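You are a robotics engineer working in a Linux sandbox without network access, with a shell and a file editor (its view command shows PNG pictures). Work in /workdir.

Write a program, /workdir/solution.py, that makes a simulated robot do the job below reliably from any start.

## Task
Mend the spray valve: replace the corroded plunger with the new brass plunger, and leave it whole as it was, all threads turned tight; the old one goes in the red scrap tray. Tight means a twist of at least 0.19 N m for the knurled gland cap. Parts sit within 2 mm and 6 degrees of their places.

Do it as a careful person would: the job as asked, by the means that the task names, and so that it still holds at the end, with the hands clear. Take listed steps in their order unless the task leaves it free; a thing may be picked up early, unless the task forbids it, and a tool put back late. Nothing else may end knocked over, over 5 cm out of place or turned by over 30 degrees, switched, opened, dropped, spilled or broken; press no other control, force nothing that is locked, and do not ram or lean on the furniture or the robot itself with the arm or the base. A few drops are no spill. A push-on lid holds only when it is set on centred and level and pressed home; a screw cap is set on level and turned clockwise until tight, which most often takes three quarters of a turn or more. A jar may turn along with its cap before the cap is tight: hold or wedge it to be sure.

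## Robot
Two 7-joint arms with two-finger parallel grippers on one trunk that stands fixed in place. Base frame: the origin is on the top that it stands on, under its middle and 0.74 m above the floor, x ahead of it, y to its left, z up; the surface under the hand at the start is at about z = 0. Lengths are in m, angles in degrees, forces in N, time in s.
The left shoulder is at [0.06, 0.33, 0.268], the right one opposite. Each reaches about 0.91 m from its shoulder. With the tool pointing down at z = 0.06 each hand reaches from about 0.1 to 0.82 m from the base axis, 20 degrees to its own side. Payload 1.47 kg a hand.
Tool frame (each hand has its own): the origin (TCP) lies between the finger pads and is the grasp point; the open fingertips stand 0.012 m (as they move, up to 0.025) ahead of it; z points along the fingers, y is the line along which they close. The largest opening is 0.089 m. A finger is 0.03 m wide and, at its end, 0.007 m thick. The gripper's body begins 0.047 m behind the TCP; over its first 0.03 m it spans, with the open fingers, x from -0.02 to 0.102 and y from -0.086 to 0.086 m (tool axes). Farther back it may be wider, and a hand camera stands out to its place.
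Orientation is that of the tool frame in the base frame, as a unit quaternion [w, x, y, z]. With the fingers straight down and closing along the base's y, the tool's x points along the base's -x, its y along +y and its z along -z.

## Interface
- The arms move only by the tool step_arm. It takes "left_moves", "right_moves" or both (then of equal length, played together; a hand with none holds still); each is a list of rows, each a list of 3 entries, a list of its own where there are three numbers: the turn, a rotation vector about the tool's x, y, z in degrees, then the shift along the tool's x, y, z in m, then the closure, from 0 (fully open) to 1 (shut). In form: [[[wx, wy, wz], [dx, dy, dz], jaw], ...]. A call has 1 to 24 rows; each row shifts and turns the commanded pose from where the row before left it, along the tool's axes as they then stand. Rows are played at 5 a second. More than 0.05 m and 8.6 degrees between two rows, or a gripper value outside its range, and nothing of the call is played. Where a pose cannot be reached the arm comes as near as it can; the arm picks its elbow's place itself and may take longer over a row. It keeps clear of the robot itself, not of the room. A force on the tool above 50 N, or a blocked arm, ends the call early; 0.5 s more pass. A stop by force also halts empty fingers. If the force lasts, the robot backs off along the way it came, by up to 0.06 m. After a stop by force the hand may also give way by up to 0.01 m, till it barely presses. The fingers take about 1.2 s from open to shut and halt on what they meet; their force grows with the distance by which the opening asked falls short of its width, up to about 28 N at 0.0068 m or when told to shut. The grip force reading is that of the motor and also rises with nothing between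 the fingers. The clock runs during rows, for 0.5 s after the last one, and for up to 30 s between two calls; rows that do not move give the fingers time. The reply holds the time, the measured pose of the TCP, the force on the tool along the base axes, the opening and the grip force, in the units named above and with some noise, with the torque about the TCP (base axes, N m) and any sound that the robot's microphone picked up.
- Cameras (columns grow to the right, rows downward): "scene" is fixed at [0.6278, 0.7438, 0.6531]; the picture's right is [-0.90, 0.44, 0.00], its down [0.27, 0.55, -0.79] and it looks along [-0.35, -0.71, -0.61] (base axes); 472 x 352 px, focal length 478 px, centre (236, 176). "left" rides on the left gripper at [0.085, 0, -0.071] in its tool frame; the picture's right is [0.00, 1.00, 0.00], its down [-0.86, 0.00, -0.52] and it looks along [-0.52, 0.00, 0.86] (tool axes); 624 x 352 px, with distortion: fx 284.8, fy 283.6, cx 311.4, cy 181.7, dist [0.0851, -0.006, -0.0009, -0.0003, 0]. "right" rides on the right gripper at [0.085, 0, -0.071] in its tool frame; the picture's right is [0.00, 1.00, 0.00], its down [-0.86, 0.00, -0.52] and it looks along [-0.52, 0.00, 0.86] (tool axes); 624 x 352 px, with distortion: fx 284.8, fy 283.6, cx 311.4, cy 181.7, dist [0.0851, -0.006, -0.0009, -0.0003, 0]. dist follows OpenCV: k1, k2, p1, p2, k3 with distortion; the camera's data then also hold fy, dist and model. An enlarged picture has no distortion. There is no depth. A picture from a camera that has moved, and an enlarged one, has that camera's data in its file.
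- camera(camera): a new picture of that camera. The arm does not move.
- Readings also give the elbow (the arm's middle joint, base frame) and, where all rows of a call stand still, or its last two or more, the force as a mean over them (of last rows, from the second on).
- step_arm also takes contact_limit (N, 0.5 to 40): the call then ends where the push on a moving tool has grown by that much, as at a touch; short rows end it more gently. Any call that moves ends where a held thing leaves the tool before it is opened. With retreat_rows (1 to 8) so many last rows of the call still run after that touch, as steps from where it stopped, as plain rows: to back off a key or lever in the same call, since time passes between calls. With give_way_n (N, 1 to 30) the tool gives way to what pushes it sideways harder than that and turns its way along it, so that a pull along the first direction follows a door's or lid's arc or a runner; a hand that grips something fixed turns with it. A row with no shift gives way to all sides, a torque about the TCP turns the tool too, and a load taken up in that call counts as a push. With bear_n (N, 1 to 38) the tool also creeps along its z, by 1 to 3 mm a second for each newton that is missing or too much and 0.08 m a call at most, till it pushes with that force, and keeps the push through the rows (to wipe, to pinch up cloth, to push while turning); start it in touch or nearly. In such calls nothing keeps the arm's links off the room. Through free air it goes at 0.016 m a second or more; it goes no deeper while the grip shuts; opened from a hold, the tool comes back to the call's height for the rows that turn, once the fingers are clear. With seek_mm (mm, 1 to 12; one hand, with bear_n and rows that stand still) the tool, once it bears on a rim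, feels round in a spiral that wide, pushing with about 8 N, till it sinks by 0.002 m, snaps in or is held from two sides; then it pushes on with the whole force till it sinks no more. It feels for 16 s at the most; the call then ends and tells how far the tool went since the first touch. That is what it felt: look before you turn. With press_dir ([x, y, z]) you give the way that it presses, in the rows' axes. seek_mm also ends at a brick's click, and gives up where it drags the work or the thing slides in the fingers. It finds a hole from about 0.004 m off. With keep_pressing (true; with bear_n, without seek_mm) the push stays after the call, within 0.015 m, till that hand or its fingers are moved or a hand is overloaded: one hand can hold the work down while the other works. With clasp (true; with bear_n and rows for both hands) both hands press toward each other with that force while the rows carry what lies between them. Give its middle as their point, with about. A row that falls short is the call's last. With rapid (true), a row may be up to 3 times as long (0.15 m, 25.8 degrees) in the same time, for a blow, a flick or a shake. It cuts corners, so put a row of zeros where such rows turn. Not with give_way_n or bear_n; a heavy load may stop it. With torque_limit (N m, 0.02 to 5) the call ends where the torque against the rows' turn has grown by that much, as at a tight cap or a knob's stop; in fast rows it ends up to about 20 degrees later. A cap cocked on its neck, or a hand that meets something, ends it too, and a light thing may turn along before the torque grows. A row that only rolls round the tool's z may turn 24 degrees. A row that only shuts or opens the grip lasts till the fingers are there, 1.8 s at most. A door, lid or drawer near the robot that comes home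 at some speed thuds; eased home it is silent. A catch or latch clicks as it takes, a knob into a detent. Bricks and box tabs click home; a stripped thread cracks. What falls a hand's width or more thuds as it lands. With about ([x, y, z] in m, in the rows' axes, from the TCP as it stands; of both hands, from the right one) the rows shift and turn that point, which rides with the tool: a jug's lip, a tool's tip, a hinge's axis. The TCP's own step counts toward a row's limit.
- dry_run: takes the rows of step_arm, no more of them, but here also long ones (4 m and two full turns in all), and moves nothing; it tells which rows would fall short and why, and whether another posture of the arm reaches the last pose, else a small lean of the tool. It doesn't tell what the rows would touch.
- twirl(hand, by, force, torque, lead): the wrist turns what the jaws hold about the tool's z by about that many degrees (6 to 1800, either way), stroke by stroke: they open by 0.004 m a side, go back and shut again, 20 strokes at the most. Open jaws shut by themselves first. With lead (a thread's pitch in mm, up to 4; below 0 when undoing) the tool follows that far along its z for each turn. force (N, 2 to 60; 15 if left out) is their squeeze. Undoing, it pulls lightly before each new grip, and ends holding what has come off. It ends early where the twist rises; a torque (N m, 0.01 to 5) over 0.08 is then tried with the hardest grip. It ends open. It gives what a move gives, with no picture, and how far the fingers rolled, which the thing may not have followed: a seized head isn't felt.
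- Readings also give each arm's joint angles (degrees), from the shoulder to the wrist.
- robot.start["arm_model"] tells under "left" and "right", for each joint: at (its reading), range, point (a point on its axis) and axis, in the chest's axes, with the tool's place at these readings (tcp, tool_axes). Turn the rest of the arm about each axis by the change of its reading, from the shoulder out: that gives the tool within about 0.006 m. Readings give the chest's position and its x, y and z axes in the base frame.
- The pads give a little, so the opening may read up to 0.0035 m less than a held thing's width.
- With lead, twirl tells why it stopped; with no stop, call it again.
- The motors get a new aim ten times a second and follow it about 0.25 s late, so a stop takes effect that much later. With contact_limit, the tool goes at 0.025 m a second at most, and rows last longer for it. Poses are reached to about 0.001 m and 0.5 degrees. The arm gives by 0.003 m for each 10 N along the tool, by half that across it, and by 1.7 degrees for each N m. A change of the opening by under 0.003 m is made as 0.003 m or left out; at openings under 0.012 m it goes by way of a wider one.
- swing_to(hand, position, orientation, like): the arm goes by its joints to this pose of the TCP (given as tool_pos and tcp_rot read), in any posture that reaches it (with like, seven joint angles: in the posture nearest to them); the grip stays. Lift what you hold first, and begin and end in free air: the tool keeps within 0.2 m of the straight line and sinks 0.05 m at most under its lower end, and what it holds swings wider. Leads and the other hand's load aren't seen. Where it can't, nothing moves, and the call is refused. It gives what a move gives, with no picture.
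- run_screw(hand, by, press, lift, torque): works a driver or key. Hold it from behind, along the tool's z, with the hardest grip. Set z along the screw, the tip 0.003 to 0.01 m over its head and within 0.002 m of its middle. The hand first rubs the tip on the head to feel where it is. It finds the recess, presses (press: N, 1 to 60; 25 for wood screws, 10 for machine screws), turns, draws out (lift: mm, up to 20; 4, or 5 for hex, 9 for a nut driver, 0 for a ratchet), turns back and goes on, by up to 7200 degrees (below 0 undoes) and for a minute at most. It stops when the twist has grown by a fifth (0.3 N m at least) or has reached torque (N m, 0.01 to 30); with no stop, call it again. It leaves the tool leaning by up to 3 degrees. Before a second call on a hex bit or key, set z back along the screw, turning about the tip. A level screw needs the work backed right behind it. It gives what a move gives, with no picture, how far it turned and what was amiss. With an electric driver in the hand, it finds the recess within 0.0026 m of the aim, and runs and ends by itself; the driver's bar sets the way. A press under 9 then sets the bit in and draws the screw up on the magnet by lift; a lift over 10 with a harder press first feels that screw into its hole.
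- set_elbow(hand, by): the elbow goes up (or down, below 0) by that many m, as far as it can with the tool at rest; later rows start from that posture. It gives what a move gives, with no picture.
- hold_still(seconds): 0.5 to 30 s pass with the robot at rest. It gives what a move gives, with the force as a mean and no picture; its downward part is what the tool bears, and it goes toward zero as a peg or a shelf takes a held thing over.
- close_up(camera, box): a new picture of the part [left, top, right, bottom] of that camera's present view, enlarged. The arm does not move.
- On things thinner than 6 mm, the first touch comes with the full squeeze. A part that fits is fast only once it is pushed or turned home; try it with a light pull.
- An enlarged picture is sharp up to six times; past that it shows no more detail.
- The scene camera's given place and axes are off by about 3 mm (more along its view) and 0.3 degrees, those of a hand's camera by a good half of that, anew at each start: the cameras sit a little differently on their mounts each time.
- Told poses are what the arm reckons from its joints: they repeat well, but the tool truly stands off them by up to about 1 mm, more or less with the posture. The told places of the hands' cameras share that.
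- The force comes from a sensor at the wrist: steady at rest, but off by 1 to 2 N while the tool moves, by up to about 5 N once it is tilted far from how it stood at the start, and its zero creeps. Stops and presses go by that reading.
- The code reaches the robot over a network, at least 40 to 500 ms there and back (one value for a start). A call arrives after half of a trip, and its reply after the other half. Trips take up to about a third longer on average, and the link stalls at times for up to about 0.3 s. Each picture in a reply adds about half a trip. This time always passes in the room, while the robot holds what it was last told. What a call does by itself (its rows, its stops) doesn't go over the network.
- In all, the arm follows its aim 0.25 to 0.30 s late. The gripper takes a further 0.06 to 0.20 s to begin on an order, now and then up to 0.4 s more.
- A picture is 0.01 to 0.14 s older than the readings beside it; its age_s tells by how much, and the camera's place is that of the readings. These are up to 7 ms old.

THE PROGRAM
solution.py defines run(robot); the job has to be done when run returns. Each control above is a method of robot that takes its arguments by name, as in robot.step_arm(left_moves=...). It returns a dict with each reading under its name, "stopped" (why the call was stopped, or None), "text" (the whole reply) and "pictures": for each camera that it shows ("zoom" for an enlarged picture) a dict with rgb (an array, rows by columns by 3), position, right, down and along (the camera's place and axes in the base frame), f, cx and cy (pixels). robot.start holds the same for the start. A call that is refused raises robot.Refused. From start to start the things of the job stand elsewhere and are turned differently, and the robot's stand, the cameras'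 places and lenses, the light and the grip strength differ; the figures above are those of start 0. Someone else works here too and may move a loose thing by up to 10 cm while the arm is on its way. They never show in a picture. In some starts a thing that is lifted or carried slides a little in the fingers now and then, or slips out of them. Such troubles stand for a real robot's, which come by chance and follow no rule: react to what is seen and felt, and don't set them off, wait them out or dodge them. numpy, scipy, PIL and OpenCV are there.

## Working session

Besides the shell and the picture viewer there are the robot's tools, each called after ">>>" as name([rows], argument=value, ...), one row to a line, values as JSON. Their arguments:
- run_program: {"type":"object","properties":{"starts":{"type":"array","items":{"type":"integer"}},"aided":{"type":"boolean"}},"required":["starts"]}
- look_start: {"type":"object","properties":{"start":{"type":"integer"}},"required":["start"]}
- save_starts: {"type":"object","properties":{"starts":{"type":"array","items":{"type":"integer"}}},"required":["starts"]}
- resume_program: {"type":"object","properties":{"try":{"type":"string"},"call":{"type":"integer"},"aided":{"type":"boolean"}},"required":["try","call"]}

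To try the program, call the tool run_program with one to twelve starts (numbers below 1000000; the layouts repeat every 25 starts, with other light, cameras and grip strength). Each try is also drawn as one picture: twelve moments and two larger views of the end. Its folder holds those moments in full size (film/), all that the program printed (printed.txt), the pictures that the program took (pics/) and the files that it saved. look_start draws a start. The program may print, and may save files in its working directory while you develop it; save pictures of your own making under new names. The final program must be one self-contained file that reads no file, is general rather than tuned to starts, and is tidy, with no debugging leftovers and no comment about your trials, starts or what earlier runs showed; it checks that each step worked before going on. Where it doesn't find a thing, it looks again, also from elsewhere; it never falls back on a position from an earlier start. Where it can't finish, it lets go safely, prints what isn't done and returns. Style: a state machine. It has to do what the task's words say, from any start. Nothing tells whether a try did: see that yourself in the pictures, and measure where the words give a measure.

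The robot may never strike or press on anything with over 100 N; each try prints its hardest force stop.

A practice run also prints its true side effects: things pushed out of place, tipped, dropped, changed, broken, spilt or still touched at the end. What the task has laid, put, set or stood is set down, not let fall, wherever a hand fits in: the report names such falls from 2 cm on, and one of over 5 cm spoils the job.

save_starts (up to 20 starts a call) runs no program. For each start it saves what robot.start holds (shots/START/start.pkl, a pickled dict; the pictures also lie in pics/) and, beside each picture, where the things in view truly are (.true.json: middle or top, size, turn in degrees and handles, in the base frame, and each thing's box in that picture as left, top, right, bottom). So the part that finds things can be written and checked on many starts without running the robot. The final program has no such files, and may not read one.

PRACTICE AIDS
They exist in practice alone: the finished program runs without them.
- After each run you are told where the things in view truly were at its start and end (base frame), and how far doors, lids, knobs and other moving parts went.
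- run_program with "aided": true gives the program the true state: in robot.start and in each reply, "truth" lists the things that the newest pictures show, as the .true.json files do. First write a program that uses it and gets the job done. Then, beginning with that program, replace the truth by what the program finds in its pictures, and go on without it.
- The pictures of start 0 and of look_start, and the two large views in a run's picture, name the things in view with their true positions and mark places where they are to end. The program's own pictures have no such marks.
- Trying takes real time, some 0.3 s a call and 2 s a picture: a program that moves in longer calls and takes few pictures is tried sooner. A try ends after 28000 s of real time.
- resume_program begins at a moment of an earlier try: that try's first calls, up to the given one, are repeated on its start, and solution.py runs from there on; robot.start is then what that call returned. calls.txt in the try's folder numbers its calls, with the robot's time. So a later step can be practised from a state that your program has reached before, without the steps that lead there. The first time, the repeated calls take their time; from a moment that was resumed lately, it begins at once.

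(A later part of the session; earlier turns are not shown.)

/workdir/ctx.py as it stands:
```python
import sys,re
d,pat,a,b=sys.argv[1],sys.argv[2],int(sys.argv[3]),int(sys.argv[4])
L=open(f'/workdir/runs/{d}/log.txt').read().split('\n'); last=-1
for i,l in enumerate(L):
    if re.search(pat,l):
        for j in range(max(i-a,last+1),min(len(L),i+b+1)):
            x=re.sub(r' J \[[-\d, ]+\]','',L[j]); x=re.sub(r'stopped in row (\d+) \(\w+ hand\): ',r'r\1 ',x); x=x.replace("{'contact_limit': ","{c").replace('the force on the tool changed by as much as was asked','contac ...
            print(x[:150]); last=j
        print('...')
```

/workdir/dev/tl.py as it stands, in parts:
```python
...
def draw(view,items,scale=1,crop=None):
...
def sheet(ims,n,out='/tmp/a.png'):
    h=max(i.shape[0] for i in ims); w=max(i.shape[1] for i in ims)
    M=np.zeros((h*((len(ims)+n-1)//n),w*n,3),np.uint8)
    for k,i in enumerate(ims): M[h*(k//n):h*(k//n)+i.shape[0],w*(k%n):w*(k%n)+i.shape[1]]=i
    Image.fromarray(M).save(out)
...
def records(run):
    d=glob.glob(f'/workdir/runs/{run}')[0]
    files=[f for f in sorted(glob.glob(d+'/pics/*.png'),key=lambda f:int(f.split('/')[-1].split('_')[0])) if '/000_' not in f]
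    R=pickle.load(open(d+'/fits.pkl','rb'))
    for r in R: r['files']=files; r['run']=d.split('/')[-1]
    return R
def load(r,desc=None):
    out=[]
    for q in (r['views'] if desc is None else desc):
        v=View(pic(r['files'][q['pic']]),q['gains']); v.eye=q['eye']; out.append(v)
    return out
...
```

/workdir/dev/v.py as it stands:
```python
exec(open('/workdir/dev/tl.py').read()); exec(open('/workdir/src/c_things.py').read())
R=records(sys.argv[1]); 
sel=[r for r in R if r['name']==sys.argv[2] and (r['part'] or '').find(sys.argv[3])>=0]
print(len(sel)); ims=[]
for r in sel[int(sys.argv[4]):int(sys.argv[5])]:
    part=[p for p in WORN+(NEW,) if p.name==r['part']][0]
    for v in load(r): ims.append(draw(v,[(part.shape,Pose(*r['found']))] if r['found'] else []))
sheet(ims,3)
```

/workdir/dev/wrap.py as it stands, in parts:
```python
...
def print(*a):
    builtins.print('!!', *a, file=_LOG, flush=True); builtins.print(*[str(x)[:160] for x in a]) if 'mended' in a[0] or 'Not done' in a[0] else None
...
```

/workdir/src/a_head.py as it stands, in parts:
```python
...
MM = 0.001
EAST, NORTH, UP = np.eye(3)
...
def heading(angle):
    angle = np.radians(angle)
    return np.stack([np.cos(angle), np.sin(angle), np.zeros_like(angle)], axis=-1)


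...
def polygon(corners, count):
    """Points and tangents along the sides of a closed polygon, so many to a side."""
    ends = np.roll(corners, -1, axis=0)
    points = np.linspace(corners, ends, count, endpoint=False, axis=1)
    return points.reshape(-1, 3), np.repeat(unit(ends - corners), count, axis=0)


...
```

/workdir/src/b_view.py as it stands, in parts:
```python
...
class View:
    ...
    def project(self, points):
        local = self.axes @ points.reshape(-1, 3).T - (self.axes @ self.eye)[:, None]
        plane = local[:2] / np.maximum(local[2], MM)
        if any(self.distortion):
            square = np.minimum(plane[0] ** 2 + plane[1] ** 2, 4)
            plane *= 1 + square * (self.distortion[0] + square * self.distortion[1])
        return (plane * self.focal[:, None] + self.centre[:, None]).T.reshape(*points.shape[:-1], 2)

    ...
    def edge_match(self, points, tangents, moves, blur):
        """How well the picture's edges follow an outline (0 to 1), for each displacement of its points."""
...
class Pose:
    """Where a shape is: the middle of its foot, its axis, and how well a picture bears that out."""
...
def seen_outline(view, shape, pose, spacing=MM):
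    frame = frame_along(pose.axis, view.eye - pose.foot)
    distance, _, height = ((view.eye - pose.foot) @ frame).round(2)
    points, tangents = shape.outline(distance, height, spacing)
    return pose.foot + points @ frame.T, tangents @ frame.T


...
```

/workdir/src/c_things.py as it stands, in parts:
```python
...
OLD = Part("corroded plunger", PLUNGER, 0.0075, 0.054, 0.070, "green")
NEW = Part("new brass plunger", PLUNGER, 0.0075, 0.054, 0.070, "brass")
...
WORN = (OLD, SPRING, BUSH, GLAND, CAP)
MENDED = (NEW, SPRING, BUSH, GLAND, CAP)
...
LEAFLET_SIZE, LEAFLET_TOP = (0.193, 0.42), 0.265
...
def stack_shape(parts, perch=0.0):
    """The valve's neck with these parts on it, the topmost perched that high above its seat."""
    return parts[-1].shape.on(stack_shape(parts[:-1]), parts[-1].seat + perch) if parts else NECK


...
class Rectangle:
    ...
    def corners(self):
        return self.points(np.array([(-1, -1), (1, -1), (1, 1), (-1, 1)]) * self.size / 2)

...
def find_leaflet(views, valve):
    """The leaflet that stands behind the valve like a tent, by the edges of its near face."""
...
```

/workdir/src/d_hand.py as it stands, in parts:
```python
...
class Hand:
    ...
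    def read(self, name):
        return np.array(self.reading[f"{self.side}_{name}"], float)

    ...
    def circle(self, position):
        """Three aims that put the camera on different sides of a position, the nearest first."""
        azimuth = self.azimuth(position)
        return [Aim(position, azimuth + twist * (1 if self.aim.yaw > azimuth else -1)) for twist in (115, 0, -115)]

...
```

>>> run_program(starts=[50,51,52,53,54,55,56,57,58,59,60,61], aided=true)

```text
start 50: the program ran to its end; ended at 434 s after 296 calls; force stops 0; side effects: none; picture: runs/024_start50/film.png
truly, at the start (base frame, m): clamped spray head middle [0.351, 0.125, 0.041], turned -143.0 degrees; new brass plunger middle [0.554, 0.271, 0.035], turned -125.0 degrees; blue push cap middle [0.391, 0.155, 0.129], turned -143.0 degrees; knurled gland cap middle [0.391, 0.155, 0.094], turned -143.0 degrees; valve scrap top [0.17, -0.028, 0.004], turned -135.0 degrees; spray valve leaflet middle [0.572, 0.012, 0.133], turned -136.0 degrees; red scrap tray middle [0.17, -0.028, 0.007], turned -135.0 degrees; yellow parts tray middle [0.524, 0.341, 0.007], turned -125.0 degrees; insulating tape middle [0.248, -0.346, 0.01], turned -135.0 degrees
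truly, at the end (base frame, m): clamped spray head middle [0.351, 0.125, 0.041], turned -143.0 degrees; blue push cap middle [0.391, 0.155, 0.129], turned -108.0 degrees; knurled gland cap middle [0.391, 0.155, 0.094], turned 20.0 degrees; corroded plunger middle [0.186, -0.065, 0.035], turned 177.0 degrees; valve scrap top [0.17, -0.028, 0.004], turned -135.0 degrees; red scrap tray middle [0.17, -0.028, 0.007], turned -135.0 degrees; insulating tape middle [0.248, -0.346, 0.01], turned -135.0 degrees; spray valve leaflet middle [0.572, 0.012, 0.133], turned -136.0 degrees
The valve is mended and the corroded plunger is in the scrap tray.

start 51: the program ran to its end; ended at 769 s after 539 calls; force stops 0; side effects: none; picture: runs/024_start51/film.png
truly, at the start (base frame, m): clamped spray head middle [0.349, 0.111, 0.041], turned -149.0 degrees; new brass plunger middle [0.535, 0.298, 0.035], turned -123.0 degrees; blue push cap middle [0.392, 0.137, 0.129], turned -149.0 degrees; knurled gland cap middle [0.392, 0.137, 0.094], turned -149.0 degrees; valve scrap top [0.17, -0.028, 0.004], turned -135.0 degrees; spray valve leaflet middle [0.534, -0.007, 0.133], turned -136.0 degrees
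truly, at the end (base frame, m): clamped spray head middle [0.349, 0.112, 0.041], turned -149.0 degrees; blue push cap middle [0.392, 0.137, 0.129], turned -148.0 degrees; knurled gland cap middle [0.392, 0.138, 0.094], turned -59.0 degrees; corroded plunger middle [0.196, -0.052, 0.035], turned -162.0 degrees; valve scrap top [0.17, -0.028, 0.004], turned -135.0 degrees; red scrap tray middle [0.17, -0.028, 0.007], turned -135.0 degrees; spray valve leaflet middle [0.534, -0.007, 0.133], turned -136.0 degrees; insulating tape middle [0.247, -0.346, 0.01], turned -135.0 degrees
The valve is mended and the corroded plunger is in the scrap tray.

start 52: the program ran to its end; ended at 1230 s after 853 calls; force stops 0; side effects: none; picture: runs/024_start52/film.png
truly, at the start (base frame, m): clamped spray head middle [0.278, 0.154, 0.041], turned -170.0 degrees; new brass plunger middle [0.479, 0.282, 0.035], turned -167.0 degrees; blue push cap middle [0.327, 0.162, 0.129], turned -170.0 degrees; knurled gland cap middle [0.327, 0.162, 0.094], turned -170.0 degrees; valve scrap top [0.17, -0.028, 0.004], turned -135.0 degrees; spray valve leaflet middle [0.548, -0.012, 0.133], turned -134.0 degrees; yellow parts tray middle [0.503, 0.355, 0.007], turned -167.0 degrees; red scrap tray middle [0.17, -0.028, 0.007], turned -135.0 degrees
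truly, at the end (base frame, m): clamped spray head middle [0.278, 0.154, 0.041], turned -170.0 degrees; new brass plunger middle [0.328, 0.162, 0.101], turned -167.0 degrees; return spring middle [0.327, 0.162, 0.091], turned -166.0 degrees; blue push cap middle [0.328, 0.162, 0.129], turned -132.0 degrees; knurled gland cap middle [0.327, 0.162, 0.094], turned 84.0 degrees; corroded plunger middle [0.187, -0.063, 0.035], turned 150.0 degrees; valve scrap top [0.17, -0.028, 0.004], turned -135.0 degrees; red scrap tray middle [0.17, -0.028, 0.007], turned -135.0 degrees; insulating tape middle [0.248, -0.346, 0.01], turned -135.0 degrees; spray valve leaflet middle [0.548, -0.012, 0.133], turned -134.0 degrees
The valve is mended and the corroded plunger is in the scrap tray.

start 53: the program ran to its end; ended at 649 s after 509 calls; force stops 0; side effects: none; picture: runs/024_start53/film.png
truly, at the start (base frame, m): clamped spray head middle [0.329, 0.121, 0.041], turned -175.0 degrees; new brass plunger middle [0.476, 0.306, 0.035], turned -140.0 degrees; blue push cap middle [0.379, 0.125, 0.129], turned -175.0 degrees; knurled gland cap middle [0.379, 0.125, 0.094], turned -175.0 degrees; valve scrap top [0.17, -0.028, 0.004], turned -135.0 degrees; spray valve leaflet middle [0.592, 0.031, 0.133], turned -135.0 degrees; yellow parts tray middle [0.465, 0.381, 0.007], turned -140.0 degrees
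truly, at the end (base frame, m): clamped spray head middle [0.329, 0.121, 0.041], turned -175.0 degrees; blue push cap middle [0.379, 0.125, 0.129], turned -120.0 degrees; knurled gland cap middle [0.379, 0.125, 0.094], turned 112.0 degrees; corroded plunger middle [0.195, -0.053, 0.035], turned 157.0 degrees; valve scrap top [0.17, -0.028, 0.004], turned -135.0 degrees; red scrap tray middle [0.17, -0.028, 0.007], turned -135.0 degrees; insulating tape middle [0.247, -0.346, 0.01], turned -135.0 degrees; spray valve leaflet middle [0.592, 0.031, 0.133], turned -135.0 degrees
The valve is mended and the corroded plunger is in the scrap tray.

start 54: the program ran to its end; ended at 386 s after 388 calls; force stops 0; side effects: none; picture: runs/024_start54/film.png
truly, at the start (base frame, m): clamped spray head middle [0.404, -0.135, 0.041], turned -99.0 degrees; new brass plunger middle [0.416, 0.086, 0.035], turned -101.0 degrees; blue push cap middle [0.412, -0.085, 0.129], turned -99.0 degrees; knurled gland cap middle [0.412, -0.085, 0.094], turned -99.0 degrees; valve scrap top [0.34, -0.35, 0.004], turned -90.0 degrees; red scrap tray middle [0.34, -0.35, 0.007], turned -90.0 degrees; yellow parts tray middle [0.36, 0.138, 0.007], turned -101.0 degrees; spray valve leaflet middle [0.605, -0.079, 0.133], turned -90.0 degrees
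truly, at the end (base frame, m): clamped spray head middle [0.404, -0.135, 0.041], turned -99.0 degrees; new brass plunger middle [0.416, 0.086, 0.035], turned -101.0 degrees; blue push cap middle [0.286, 0.142, 0.013], turned -50.0 degrees; knurled gland cap middle [0.412, -0.086, 0.113], turned -16.0 degrees; corroded plunger middle [0.412, -0.086, 0.101], turned -100.0 degrees; valve scrap top [0.34, -0.35, 0.004], turned -90.0 degrees; spray valve leaflet middle [0.605, -0.079, 0.133], turned -90.0 degrees; yellow parts tray middle [0.36, 0.138, 0.007], turned -101.0 degrees; red scrap tray middle [0.34, -0.35, 0.007], turned -90.0 degrees
Not done: the new brass plunger is not on the valve; the knurled gland cap is not on the valve; the blue push cap is not on the valve; the corroded plunger is not in the

start 55: the program ran to its end; ended at 635 s after 447 calls; force stops 0; side effects: none; picture: runs/024_start55/film.png
truly, at the start (base frame, m): clamped spray head middle [0.348, 0.105, 0.041], turned -106.0 degrees; new brass plunger middle [0.515, 0.231, 0.035], turned -133.0 degrees; blue push cap middle [0.362, 0.153, 0.129], turned -106.0 degrees; knurled gland cap middle [0.362, 0.153, 0.094], turned -106.0 degrees; valve scrap top [0.17, -0.028, 0.004], turned -135.0 degrees; yellow parts tray middle [0.495, 0.304, 0.007], turned -133.0 degrees; spray valve leaflet middle [0.55, -0.009, 0.133], turned -136.0 degrees
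truly, at the end (base frame, m): clamped spray head middle [0.348, 0.105, 0.041], turned -106.0 degrees; new brass plunger middle [0.362, 0.153, 0.101], turned -129.0 degrees; return spring middle [0.362, 0.153, 0.091], turned -102.0 degrees; blue push cap middle [0.361, 0.153, 0.129], turned -36.0 degrees; knurled gland cap middle [0.361, 0.153, 0.094], turned 28.0 degrees; corroded plunger middle [0.187, -0.047, 0.035], turned -98.0 degrees; valve scrap top [0.17, -0.028, 0.004], turned -135.0 degrees; red scrap tray middle [0.17, -0.028, 0.007], turned -135.0 degrees; insulating tape middle [0.247, -0.346, 0.01], turned -135.0 degrees; spray valve leaflet middle [0.55, -0.009, 0.133], turned -136.0 degrees
The valve is mended and the corroded plunger is in the scrap tray.

start 56: the program ran to its end; ended at 604 s after 381 calls; force stops 0; side effects: none; picture: runs/024_start56/film.png
truly, at the start (base frame, m): clamped spray head middle [0.332, 0.115, 0.041], turned -124.0 degrees; new brass plunger middle [0.52, 0.307, 0.035], turned -115.0 degrees; blue push cap middle [0.361, 0.157, 0.129], turned -124.0 degrees; knurled gland cap middle [0.361, 0.157, 0.094], turned -124.0 degrees; spray valve leaflet middle [0.53, -0.004, 0.133], turned -138.0 degrees; yellow parts tray middle [0.477, 0.37, 0.007], turned -115.0 degrees
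truly, at the end (base frame, m): clamped spray head middle [0.331, 0.116, 0.041], turned -123.0 degrees; new brass plunger middle [0.359, 0.158, 0.101], turned -110.0 degrees; return spring middle [0.36, 0.158, 0.091], turned -45.0 degrees; gland bush middle [0.359, 0.158, 0.107], turned 14.0 degrees; blue push cap middle [0.36, 0.158, 0.129], turned -122.0 degrees; knurled gland cap middle [0.359, 0.158, 0.094], turned 150.0 degrees; corroded plunger middle [0.188, -0.044, 0.035], turned -98.0 degrees; valve scrap top [0.17, -0.028, 0.004], turned -135.0 degrees; red scrap tray middle [0.17, -0.028, 0.007], turned -135.0 degrees; spray valve leaflet middle [0.53, -0.004, 0.133], turned -138.0 degrees; insulating tape middle [0.248, -0.346, 0.01], turned -135.0 degrees
The valve is mended and the corroded plunger is in the scrap tray.

start 57: the program ran to its end; ended at 503 s after 297 calls; force stops 0; side effects: none; picture: runs/024_start57/film.png
truly, at the start (base frame, m): clamped spray head middle [0.414, -0.17, 0.041], turned -93.0 degrees; new brass plunger middle [0.44, 0.089, 0.035], turned -84.0 degrees; blue push cap middle [0.416, -0.12, 0.129], turned -93.0 degrees; knurled gland cap middle [0.416, -0.12, 0.094], turned -93.0 degrees; valve scrap top [0.34, -0.4, 0.004], turned -90.0 degrees; spray valve leaflet middle [0.609, -0.15, 0.133], turned -90.0 degrees; yellow parts tray middle [0.371, 0.121, 0.007], turned -84.0 degrees; red scrap tray middle [0.34, -0.4, 0.007], turned -90.0 degrees; insulating tape middle [0.62, -0.57, 0.01], turned -90.0 degrees
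truly, at the end (base frame, m): clamped spray head middle [0.414, -0.17, 0.041], turned -93.0 degrees; new brass plunger middle [0.416, -0.12, 0.101], turned -84.0 degrees; blue push cap middle [0.417, -0.12, 0.129], turned -94.0 degrees; knurled gland cap middle [0.416, -0.12, 0.094], turned -58.0 degrees; corroded plunger middle [0.328, -0.4, 0.035], turned -78.0 degrees; valve scrap top [0.34, -0.4, 0.004], turned -90.0 degrees; red scrap tray middle [0.34, -0.4, 0.007], turned -90.0 degrees; spray valve leaflet middle [0.609, -0.15, 0.133], turned -90.0 degrees; insulating tape middle [0.62, -0.57, 0.01], turned -90.0 degrees
The valve is mended and the corroded plunger is in the scrap tray.

start 58: the program ran to its end; ended at 3400 s after 2694 calls; force stops 0; side effects: none; picture: runs/024_start58/film.png
truly, at the start (base frame, m): clamped spray head middle [0.302, 0.154, 0.041], turned -144.0 degrees; new brass plunger middle [0.487, 0.303, 0.035], turned -130.0 degrees; blue push cap middle [0.343, 0.183, 0.129], turned -144.0 degrees; knurled gland cap middle [0.343, 0.183, 0.094], turned -144.0 degrees; valve scrap top [0.17, -0.028, 0.004], turned -135.0 degrees; spray valve leaflet middle [0.57, 0.039, 0.133], turned -127.0 degrees; yellow parts tray middle [0.462, 0.376, 0.007], turned -130.0 degrees
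truly, at the end (base frame, m): clamped spray head middle [0.302, 0.154, 0.041], turned -144.0 degrees; new brass plunger middle [0.343, 0.183, 0.101], turned -130.0 degrees; return spring middle [0.342, 0.183, 0.091], turned -144.0 degrees; gland bush middle [0.343, 0.183, 0.107], turned -144.0 degrees; blue push cap middle [0.416, 0.432, 0.013], turned -74.0 degrees; knurled gland cap middle [0.444, 0.347, 0.021], turned 28.0 degrees; corroded plunger middle [0.195, -0.053, 0.035], turned 174.0 degrees; valve scrap top [0.17, -0.028, 0.004], turned -135.0 degrees; yellow parts tray middle [0.463, 0.377, 0.007], turned -130.0 degrees; spray valve leaflet middle [0.571, 0.038, 0.133], turned -127.0 degrees
Not done: the knurled gland cap is not on the valve; the blue push cap is not on the valve

start 59: the program ran to its end; ended at 489 s after 333 calls; force stops 0; side effects: none; picture: runs/024_start59/film.png
truly, at the start (base frame, m): clamped spray head middle [0.311, 0.134, 0.041], turned -121.0 degrees; new brass plunger middle [0.516, 0.304, 0.035], turned -119.0 degrees; blue push cap middle [0.337, 0.177, 0.129], turned -121.0 degrees; knurled gland cap middle [0.337, 0.177, 0.094], turned -121.0 degrees; valve scrap top [0.17, -0.028, 0.004], turned -135.0 degrees; spray valve leaflet middle [0.558, 0.067, 0.133], turned -130.0 degrees; yellow parts tray middle [0.479, 0.371, 0.007], turned -119.0 degrees
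truly, at the end (base frame, m): clamped spray head middle [0.309, 0.135, 0.041], turned -120.0 degrees; blue push cap middle [0.335, 0.178, 0.129], turned -34.0 degrees; knurled gland cap middle [0.334, 0.178, 0.094], turned 98.0 degrees; corroded plunger middle [0.188, -0.064, 0.035], turned -118.0 degrees; valve scrap top [0.17, -0.028, 0.004], turned -135.0 degrees; red scrap tray middle [0.17, -0.028, 0.007], turned -135.0 degrees; insulating tape middle [0.247, -0.346, 0.01], turned -135.0 degrees; spray valve leaflet middle [0.558, 0.067, 0.133], turned -130.0 degrees
The valve is mended and the corroded plunger is in the scrap tray.

start 60: the program ran to its end; ended at 249 s after 181 calls; force stops 0; side effects: none; picture: runs/024_start60/film.png
truly, at the start (base frame, m): clamped spray head middle [0.353, 0.105, 0.041], turned -128.0 degrees; new brass plunger middle [0.509, 0.289, 0.035], turned -138.0 degrees; blue push cap middle [0.383, 0.145, 0.129], turned -128.0 degrees; knurled gland cap middle [0.383, 0.145, 0.094], turned -128.0 degrees; valve scrap top [0.17, -0.028, 0.004], turned -135.0 degrees; spray valve leaflet middle [0.589, 0.055, 0.133], turned -130.0 degrees; yellow parts tray middle [0.496, 0.364, 0.007], turned -138.0 degrees; red scrap tray middle [0.17, -0.028, 0.007], turned -135.0 degrees
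truly, at the end (base frame, m): clamped spray head middle [0.353, 0.105, 0.041], turned -128.0 degrees; new brass plunger middle [0.509, 0.289, 0.035], turned -138.0 degrees; blue push cap middle [0.498, 0.362, 0.013], turned -127.0 degrees; knurled gland cap middle [0.383, 0.145, 0.094], turned -128.0 degrees; corroded plunger middle [0.383, 0.145, 0.101], turned -127.0 degrees; valve scrap top [0.17, -0.028, 0.004], turned -135.0 degrees; yellow parts tray middle [0.496, 0.364, 0.007], turned -138.0 degrees; spray valve leaflet middle [0.589, 0.055, 0.133], turned -130.0 degrees; torch middle [0.863, 0.255, 0.022], turned -115.0 degrees
Not done: the new brass plunger is not on the valve; the blue push cap is not on the valve; the knurled gland cap is not home; the corroded plunger is not in the scrap tr

start 61: the program ran to its end; ended at 763 s after 534 calls; force stops 0; side effects: none; picture: runs/024_start61/film.png
truly, at the start (base frame, m): clamped spray head middle [0.289, -0.24, 0.041], turned -91.0 degrees; new brass plunger middle [0.249, -0.011, 0.035], turned -115.0 degrees; blue push cap middle [0.29, -0.19, 0.129], turned -91.0 degrees; knurled gland cap middle [0.29, -0.19, 0.094], turned -91.0 degrees; valve scrap top [0.29, -0.45, 0.004], turned -90.0 degrees; spray valve leaflet middle [0.525, -0.189, 0.133], turned -93.0 degrees; red scrap tray middle [0.29, -0.45, 0.007], turned -90.0 degrees; yellow parts tray middle [0.207, 0.053, 0.007], turned -115.0 degrees
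truly, at the end (base frame, m): clamped spray head middle [0.288, -0.241, 0.041], turned -90.0 degrees; blue push cap middle [0.288, -0.191, 0.129], turned -111.0 degrees; knurled gland cap middle [0.287, -0.191, 0.094], turned 87.0 degrees; corroded plunger middle [0.289, -0.45, 0.035], turned -111.0 degrees; valve scrap top [0.29, -0.45, 0.004], turned -90.0 degrees; red scrap tray middle [0.29, -0.45, 0.007], turned -90.0 degrees; spray valve leaflet middle [0.526, -0.189, 0.133], turned -93.0 degrees; insulating tape middle [0.57, -0.62, 0.01], turned -90.0 degrees
The valve is mended and the corroded plunger is in the scrap tray.
```

```bash
cd /workdir; cat > sum2.sh <<'E'
#!/bin/bash
python3 /workdir/sumr.py $1 | grep -v 'left the tool$' | cut -c1-150 | awk '{k=$0; sub(/@[0-9]+/,"",k); if(k ~ /^0/) delete seen; if(seen[k]++<1) print}'
E
chmod +x sum2.sh; ./sum2.sh 024 | grep -v 'slide .*tilt \(90\|180\|115\)' | head -90; grep -h 'total cpu' runs/024*/log.txt | sort -k4 -n | sed -n '1p;6p;$p'
```

```text
024_start50 calls 296 OK
      @185 STOP the left tool went since the first touch: [-0.0006, 0.0001, -0.0097] stopped in row 2 (left hand): it san
024_start51 calls 539 OK
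      @103 [set_down knurled gland cap 3] yellow parts tray moved [0.501 0.367 0.007]->[0.504 0.372 0.007]
      @104 !! INJECT knurled gland cap [0.4757, 0.3133, 0.1511]
      @204 !! lift_off: the corroded plunger is not on the valve
      @283 !! search: the corroded plunger is not to be found
      @390 !! pick_up: the fingers met something on the way to the knurled gland cap
      @451 [pick_up  3] yellow parts tray moved [0.503 0.37  0.007]->[0.502 0.365 0.007]
      slide knurled gland cap 31 30 tilt 65.0
024_start52 calls 853 OK
      @90 !! INJECT knurled gland cap [0.5035, 0.3556, 0.1358]
      @163 !! search: the knurled gland cap is not to be found
      @613 STOP the left tool went since the first touch: [0.0003, 0.001, -0.0096] stopped in row 2 (left hand): it sank 
      @678 !! INJECT knurled gland cap [0.3329, 0.2687, 0.1662]
024_start53 calls 509 OK
      @90 !! INJECT knurled gland cap [0.4557, 0.35, 0.1438]
      @318 !! INJECT knurled gland cap [0.434, 0.3602, 0.1349]
024_start54 calls 388 UNFINISHED
      @90 !! INJECT knurled gland cap [0.3815, 0.0446, 0.1617]
      @96 !! search: the valve does not look as it should
      @109 !! sight_valve: the valve does not look as it should
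      @388 !! Not done: the new brass plunger is not on the valve; the knurled gland cap is not on the valve; the blue push cap is not on the
024_start55 calls 447 OK
      @95 !! INJECT knurled gland cap [0.4382, 0.2916, 0.0747]
      @271 !! INJECT knurled gland cap [0.3771, 0.1853, 0.1944]
      slide new brass plunger 23 23 23 23 23 23 21 tilt 4.0
      slide knurled gland cap 21 20 21 20 20 21 tilt 136.0
024_start56 calls 381 OK
      @92 !! INJECT knurled gland cap [0.3606, 0.1564, 0.1965]
      @135 !! lift_off: the valve does not look as it should
      @212 [pick_up  0] return spring moved [0.471 0.327 0.015]->[0.549 0.347 0.015] tilt 0
      @222 STOP the left tool went since the first touch: [-0.0004, -0.0006, -0.01] stopped in row 2 (left hand): it sank
      @241 !! pick_up: the return spring is not where it was
      slide gland bush 24 24 24 24 24 23 22 23 23 22 22 tilt 1.0
      slide knurled gland cap 24 25 24 25 24 25 25 26 27 26 26 26 27 27 27 27 tilt 0.0
024_start57 calls 297 OK
      @289 !! let_go: the arm fell short of its aim
      slide knurled gland cap 25 25 25 26 25 25 26 26 26 26 26 26 26 26 26 tilt 4.0
024_start58 calls 2694 UNFINISHED
      @242 !! INJECT knurled gland cap [0.343, 0.1847, 0.1965]
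      @2694 !! Not done: the knurled gland cap is not on the valve; the blue push cap is not on the valve
      slide knurled gland cap 16 16 16 16 14 13 14 14 tilt 135.0
024_start59 calls 333 OK
      @90 !! INJECT knurled gland cap [0.3912, 0.2521, 0.1917]
      @112 !! lift_off: the valve does not look as it should
024_start60 calls 181 UNFINISHED
      @48 !! set_down: there is no way for the hand to take or leave the blue push cap
      @181 !! Not done: the new brass plunger is not on the valve; the blue push cap is not on the valve; the knurled gland cap is not home; 
024_start61 calls 534 OK
      @89 !! INJECT knurled gland cap [0.2906, -0.1895, 0.1967]
      @113 !! lift_off: the valve does not look as it should
      @296 !! INJECT knurled gland cap [0.2611, -0.1089, 0.1878]
      slide knurled gland cap 24 24 24 23 22 22 23 23 24 24 24 24 24 29 32 32 32 31 31 31 31 tilt 2.0
      slide corroded plunger 23 23 23 23 25 24 25 25 25 tilt 1.0
      slide knurled gland cap 16 13 12 tilt 65.0
  # total cpu 24.996813825 rss 243
  # total cpu 39.925947276 rss 212
  # total cpu 707.888813986 rss 261
```

```bash
cd /workdir && echo ---60; python3 ctx.py 024_start60 'no way' 14 2 | cut -c1-200 | head -18; echo ---58; grep -E '^==|# (study|aim|measure|grip|hold)|T knurled' runs/024_start58/log.txt | awk '/INJECT/{f=1} 1' | grep -v '^      T' | tail -42 | head -24 | cut -c1-160; echo ---57;  python3 ctx.py 024_start57 'fell short of' 8 4 | cut -c1-220
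```

```text
---60
      T blue push cap [0.383, 0.144, 0.158] 0 -128.0
      T corroded plunger [0.383, 0.145, 0.101] 0 -127.0
  # hold blue push cap 1.6 [-0.2677  0.     28.2   ] 0.6296
46 close_up left
  # valve 4 0.0 [0.7 0.  0. ] 0.4256
== set_down blue push cap 4
47 step_ l 1  t76.2/113 [0.3828, 0.1453, 0.1787] F [-0.1, -0.1, -0.2] T 0.0 op 0.0216 21.6  
48 step_ l 14  t80.1/120 [0.4973, 0.3664, 0.3036] F [-0.1, -0.2, -0.1] T 0.0 op 0.0216 22.3  
      T blue push cap [0.498, 0.366, 0.283] 0 -128.0
49 camera left
      T blue push cap [0.498, 0.365, 0.283] 0 -128.0
  # tray yellow [0.497 0.362 0.004] 42.0 0.8607
50 close_up left
  # hold blue push cap 1.7 [-0.2677  0.     28.2   ] 0.6208
!! set_down: there is no way for the hand to take or leave the blue push cap
== recover blue push cap 4
51 dry_run every row is in reach
...
---58
  # study knurled gland cap [0.444  0.3457 0.0201] tilt 91 -61 0.4047
== pick_up  3
  # aim [0.4482 0.3381 0.0334] 119 0 rank 1 room 0.0239 merit 0.042
  # study knurled gland cap [0.444  0.3457 0.0201] tilt 90 -61 0.4066
  # aim [0.4482 0.3381 0.0334] -61 0 rank 1 room 0.0239 merit 0.042
  # grip knurled gland cap 0.0343 22.2
== set_down knurled gland cap 3
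  # aim [0.4463 0.3386 0.0351] -61 0.5 rank 1 room 0.0228 merit 0.0487
  # study knurled gland cap [0.4436 0.3461 0.0203] tilt 91 -61 0.4059
== pick_up  3
  # aim [0.4477 0.3384 0.0334] 119 0 rank 1 room 0.0239 merit 0.042
  # study knurled gland cap [0.4436 0.3461 0.0201] tilt 90 -62 0.4064
  # aim [0.4477 0.3384 0.0334] -62 0 rank 1 room 0.0238 merit 0.042
  # grip knurled gland cap 0.0343 22.0
== set_down knurled gland cap 3
  # aim [0.4463 0.3384 0.0352] -61 0.47 rank 1 room 0.0228 merit 0.0487
  # study knurled gland cap [0.4441 0.3466 0.0203] tilt 91 -61 0.4003
== pick_up  3
  # aim [0.4482 0.3389 0.0334] 119 0 rank 1 room 0.0246 merit 0.042
  # study knurled gland cap [0.4441 0.3468 0.0203] tilt 91 -62 0.4179
  # aim [0.4482 0.3391 0.0334] -62 0 rank 1 room 0.0247 merit 0.042
  # grip knurled gland cap 0.0343 22.0
== set_down knurled gland cap 3
  # aim [0.4463 0.3385 0.0341] -61 1.0 rank 1 room 0.0228 merit 0.0487
---57
      T blue push cap [0.416, -0.12, 0.132] 0 -95.0
288 step_ r 7 {c12} t490.3/812 [0.4179, -0.1204, 0.1475] F [-1.9, -0.6, 9.9] T -0.01 op 0.022 21.9  
      T new brass plunger [0.417, -0.12, 0.101] 1 -84.0
      T blue push cap [0.417, -0.12, 0.129] 0 -95.0
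  # seated blue push cap [ 0.9141 -0.0748 -0.1   ]
== let_go blue push cap 5
289 step_ r 1  t492.1/815 [0.4178, -0.1204, 0.1477] F [0.5, 0.3, 0.4] T -0.01 op 0.036 0.1  
      T new brass plunger [0.416, -0.12, 0.101] 0 -84.0
!! let_go: the arm fell short of its aim
== recover  5
290 dry_run every row is in reach
291 step_ r 1  t493.7/816 [0.4174, -0.1204, 0.1702] F [0.5, 0.1, 0.6] T -0.02 op 0.036 0.1  
292 swing r 0  t494.9/817 [0.4182, -0.1207, 0.1755] F [0.5, 0.3, 0.3] T -0.01 op 0.036 0.0  
...
```

```bash
cd /workdir && grep '# bench' runs/024_start60/log.txt; grep 'T spray valve leaf' runs/024_start60/log.txt | head -1; python3 ctx.py 024_start54 'INJECT' 3 34 | grep -v step_ | cut -c1-160 | head -30; python3 ctx.py 024_start51 'plunger is not on' 12 0 | cut -c1-160 | head -14; cat > dev/v2.py <<'E'
exec(open('/workdir/dev/tl.py').read()); exec(open('/workdir/src/c_things.py').read())
ims=[]
R=records('024_start54'); sel=[r for r in R if r['fn']=='read_valve' and len(r['views'])==3][0]
ims+=[draw(v,[]) for v in load(sel)]
R=records('024_start51'); sel=[r for r in R if r['fn']=='read_valve' and r['held']=='return spring'][:2]
for r in sel[1:]: v=load(r)[0]; ims+=[draw(v,[(stack_shape((OLD,)),Pose(r['valve']))]),draw(v,[(stack_shape(()),Pose(*r['found']))])]
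R=records('024_start60'); r=[r for r in R if r['name']=='find_leaflet'][0]; V=load(r); l=find_leaflet(V,r['valve']); print(l)
for v in V:
    im=draw(v,[]); f=l.corners[[0,3]]; P=polygon(np.vstack([f,f[::-1]+LEAFLET_SIZE[0]/2*heading(l.yaw)+LEAFLET_TOP*UP]),30)[0]
    for u in v.project(P): cv2.circle(im,tuple(int(x) for x in u),2,(255,0,0),-1)
    ims.append(im)
sheet(ims,3)
E
python3 dev/v2.py
```

```text
  # bench 233.0 [0.5518 0.2894 0.    ] 38.8205 0.4547
      T spray valve leaflet [0.589, 0.055, 0.133] 0 -130.0
      T knurled gland cap [0.412, -0.086, 0.113] 16 -16.0
      T corroded plunger [0.412, -0.086, 0.101] 0 -100.0
!! INJECT knurled gland cap [0.3815, 0.0446, 0.1617]
!! set_down: the held thing left the tool
== recover knurled gland cap 3
92 dry_run every row is in reach
94 swing r 0  t129.3/246 [0.3815, 0.0447, 0.1617] F [0.1, -0.2, 0.0] T 0.0 op 0.0495 0.1  
== search  3
97 close_up right
  # valve 4 0.003 [-0.2  0.3  0. ] 0.2131
!! search: the valve does not look as it should
== recover  3
98 dry_run every row is in reach
== sight_valve  3
101 camera right
104 close_up right
107 close_up right
110 close_up right
  # valve 4 0.0195 [ 0.1 -0.8  0. ] 0.1837
!! sight_valve: the valve does not look as it should
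== recover  3
111 dry_run every row is in reach
== sight_valve  3
...
  # grip return spring 0.0144 28.1
== lift_off return spring 2
203 step_ l 1 {c25} t290.1/490 [0.3916, 0.1381, 0.1193] F [0.2, 0.3, -0.5] T 0.0 op 0.0144 28.0  
      T return spring [0.391, 0.138, 0.099] 0 -148.0
      T corroded plunger [0.391, 0.138, 0.101] 0 -148.0
204 step_ l 2  t291.2/492 [0.3918, 0.1385, 0.1809] F [0.3, 0.2, -0.6] T 0.01 op 0.0144 27.7  
      T return spring [0.392, 0.138, 0.161] 0 -148.0
205 close_up left
  # hold return spring 1.3 [-0.4076  0.     31.4   ] 0.494
206 close_up left
      T return spring [0.392, 0.138, 0.16] 0 -148.0
  # valve 0 0.0 [0.1 0.2 0. ] 0.4298
!! lift_off: the corroded plunger is not on the valve
...
Rectangle(centre=array([0.5518, 0.2894, 0.    ]), yaw=np.float64(38.82051492657514), size=(0.193, 0.42), score=0.4547432065010071)
```

View /tmp/a.png

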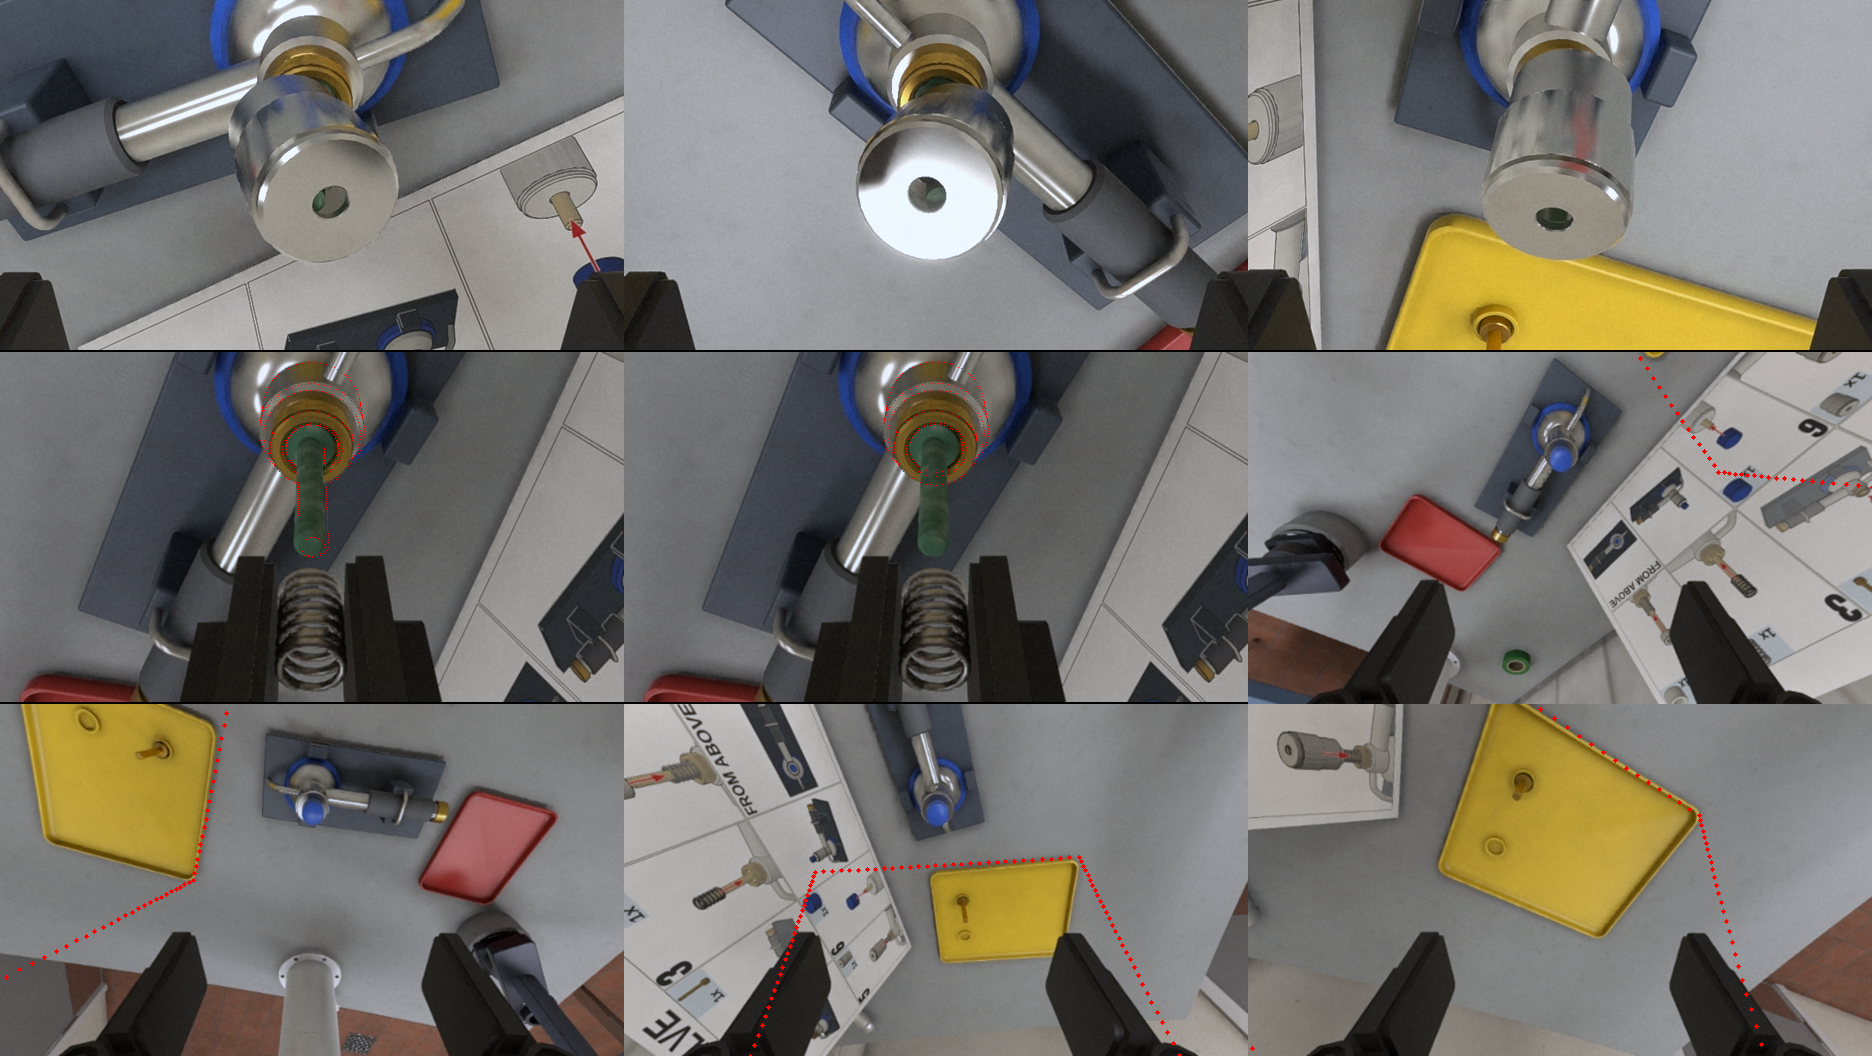

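```bash
cd /workdir && python3 ctx.py 024_start52 'INJECT' 0 400 | grep -E '^==|# (study|aim|spots)|!!|T knurled' | cut -c1-150 | head -32; cat > dev/valvetest.py <<'E'
exec(open('/workdir/dev/tl.py').read()); exec(open('/workdir/src/c_things.py').read())
P={p.name:p for p in WORN+(NEW,)}; rows=[]
for run in sorted(glob.glob('/workdir/runs/024_*')+glob.glob('/workdir/runs/021_*')):
    R=[r for r in records(run.split('/')[-1]) if r['fn']=='read_valve'][::2]
    for r in R:
        st=tuple(P[n] for n in r['stack']); V=load(r); pose=Pose(r['found'][0])
        if not st or r['found'][2]<0.3: continue
        def ev(stack):
            out=[]
            for perch in (0,0.0015):
                o=[seen_outline(v,stack_shape(stack,perch),pose) for v in V]
                out.append([(np.mean([v.edge_match(*q,0,b) for v,q in zip(V,o)]),np.mean([len(q[0]) for q in o])) for b in (0.3*MM,)][0])
            return max(out)
        nxt=(MENDED+(None,))[len(st)]
        rows.append((r['run'],len(st),r['held'],ev(st),ev(st[:-1]),ev(st+(nxt,)) if nxt else (0,1)))
pickle.dump(rows,open('/tmp/vt.pkl','wb'))
E
python3 dev/valvetest.py; python3 - <<'E'
import pickle,numpy as np
rows=pickle.load(open('/tmp/vt.pkl','rb'))
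for n in range(1,6):
    A=np.array([[x for q in r[3:] for x in q] for r in rows if r[1]==n])
    print(n,len(A),'median',np.median(A,0).round(2))
    for t in (None,0.0,0.1,0.2):
        f=(lambda s,c:s) if t is None else (lambda s,c:(s-t)*c)
        a,b,c=[f(A[:,2*k],A[:,2*k+1]) for k in range(3)]
        print('    ',t,'less',np.sort((a-b)/a)[:4].round(2),'more',np.sort((a-c)/a)[:7].round(2))
E
```

```text
!! INJECT knurled gland cap [0.5035, 0.3556, 0.1358]
!! set_down: the held thing left the tool
== recover knurled gland cap 3
== search  3
  # spots [(0.334, 0.262, 0.118), (0.478, 0.41, 0.022), (0.452, 0.43, 0.021), (0.55, 0.576, 0.016), (0.568, 0.604, 0.016)]
  # study knurled gland cap [0.3293 0.2636 0.0266] tilt 146 50 0.073
  # study knurled gland cap [0.4748 0.3843 0.0341] tilt 167 -5 0.059
  # study knurled gland cap [0.4776 0.4124 0.0207] tilt 71 132 0.0992
  # study knurled gland cap [0.4723 0.4206 0.0219] tilt 170 -173 0.0885
!! search: the knurled gland cap is not to be found
== recover  3
== search  3
  # spots [(0.336, 0.264, 0.115), (0.478, 0.41, 0.022), (0.452, 0.43, 0.021), (0.682, 0.792, 0.009), (0.492, 0.798, 0.009)]
  # study knurled gland cap [0.4827 0.8107 0.0241] tilt 111 -135 0.0972
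  # study knurled gland cap [0.4582 0.779  0.0262] tilt 130 -45 0.086
!! search: the knurled gland cap is not to be found
== recover  3
== search  3
  # spots [(0.334, 0.262, 0.115), (0.478, 0.41, 0.022), (0.462, 0.508, 0.019), (0.438, 0.492, 0.018), (0.452, 0.43, 0.018)]
  # study knurled gland cap [0.4498 0.5014 0.0213] tilt 77 -73 0.0374
  # study knurled gland cap [0.4355 0.4834 0.0173] tilt 78 -79 0.0643
  # study knurled gland cap [0.5287 0.5263 0.0247] tilt 66 -79 0.0448
  # study knurled gland cap [0.5984 0.8272 0.0189] tilt 96 -144 0.1157
!! search: the knurled gland cap is not to be found
== recover  3
== search  3
  # spots [(0.336, 0.264, 0.119), (0.478, 0.412, 0.022), (0.556, 0.584, 0.017), (0.404, 0.52, 0.017), (0.686, 0.792, 0.016)]
  # study knurled gland cap [0.5646 0.6049 0.0298] tilt 141 140 0.0148
  # study knurled gland cap [0.4316 0.5035 0.0241] tilt 72 -83 0.0432
  # study knurled gland cap [0.4012 0.5947 0.0155] tilt 94 -49 0.0125
  # study knurled gland cap [0.4382 0.6511 0.0147] tilt 102 -56 0.0132
!! search: the knurled gland cap is not to be found
1 50 median [5.30e-01 6.04e+02 4.60e-01 4.50e+02 4.00e-01 6.67e+02]
     None less [-0.08  0.08  0.08  0.08] more [0.19 0.2  0.2  0.21 0.21 0.21 0.21]
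     0.0 less [0.19 0.31 0.32 0.32] more [0.11 0.12 0.12 0.12 0.13 0.13 0.14]
     0.1 less [0.17 0.33 0.33 0.33] more [0.17 0.18 0.18 0.19 0.19 0.19 0.19]
     0.2 less [0.13 0.35 0.35 0.36] more [0.25 0.28 0.28 0.28 0.28 0.29 0.29]
2 51 median [5.00e-01 6.63e+02 3.90e-01 6.04e+02 4.00e-01 6.85e+02]
     None less [0.15 0.16 0.17 0.18] more [0.14 0.15 0.15 0.16 0.16 0.16 0.17]
     0.0 less [0.23 0.24 0.25 0.25] more [0.12 0.12 0.12 0.13 0.14 0.14 0.15]
     0.1 less [0.26 0.28 0.29 0.3 ] more [0.16 0.16 0.16 0.17 0.18 0.18 0.19]
     0.2 less [0.32 0.34 0.35 0.37] more [0.22 0.22 0.23 0.24 0.24 0.24 0.26]
3 71 median [5.10e-01 6.85e+02 3.90e-01 6.67e+02 1.40e-01 6.08e+02]
     None less [0.16 0.17 0.18 0.18] more [-1.65 -1.53 -1.4   0.62  0.64  0.64  0.64]
     0.0 less [0.19 0.19 0.2  0.2 ] more [-1.35 -1.24 -1.14  0.65  0.68  0.68  0.68]
     0.1 less [0.22 0.23 0.24 0.24] more [-6.53 -6.19 -4.44  0.79  0.8   0.81  0.82]
     0.2 less [-0.52 -0.44 -0.3   0.29] more [1.01 1.01 1.02 1.03 1.05 1.05 1.05]
4 54 median [4.30e-01 5.86e+02 6.00e-02 6.85e+02 3.30e-01 5.33e+02]
     None less [0.58 0.62 0.69 0.7 ] more [0.19 0.19 0.2  0.2  0.21 0.21 0.21]
     0.0 less [0.53 0.57 0.65 0.66] more [0.26 0.27 0.27 0.27 0.28 0.28 0.28]
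     0.1 less [0.87 0.88 0.9  0.94] more [0.32 0.32 0.33 0.33 0.33 0.34 0.34]
     0.2 less [1.29 1.31 1.33 1.42] more [0.41 0.41 0.42 0.42 0.43 0.44 0.44]
5 25 median [4.80e-01 5.33e+02 2.90e-01 5.86e+02 0.00e+00 1.00e+00]
     None less [0.33 0.33 0.34 0.35] more [1. 1. 1. 1. 1. 1. 1.]
     0.0 less [0.26 0.27 0.27 0.28] more [1. 1. 1. 1. 1. 1. 1.]
     0.1 less [0.36 0.36 0.36 0.37] more [1. 1. 1. 1. 1. 1. 1.]
     0.2 less [0.51 0.51 0.52 0.52] more [1. 1. 1. 1. 1. 1. 1.]
```

```bash
cd /workdir && grep -E '# study knurled|T knurled' runs/024_start52/log.txt | sed -n '12,60p' | grep -n -E '\[0\.3[23]' | cut -c1-120 | head; python3 dev/v.py 024_start52 find_part knurled 0 1
```

```text
1:      T knurled gland cap [0.322, 0.272, 0.018] 90 79.0
3:  # study knurled gland cap [0.3293 0.2636 0.0266] tilt 146 50 0.073
22:  # study knurled gland cap [0.3216 0.272  0.0171] tilt 91 -11 0.3765
26:  # study knurled gland cap [0.3216 0.272  0.0167] tilt 90 -11 0.3826
27:      T knurled gland cap [0.322, 0.271, 0.017] 90 79.0
28:      T knurled gland cap [0.322, 0.271, 0.038] 90 79.0
29:      T knurled gland cap [0.327, 0.354, 0.018] 90 80.0
31:!! INJECT knurled gland cap [0.3329, 0.2687, 0.1662]
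30
```

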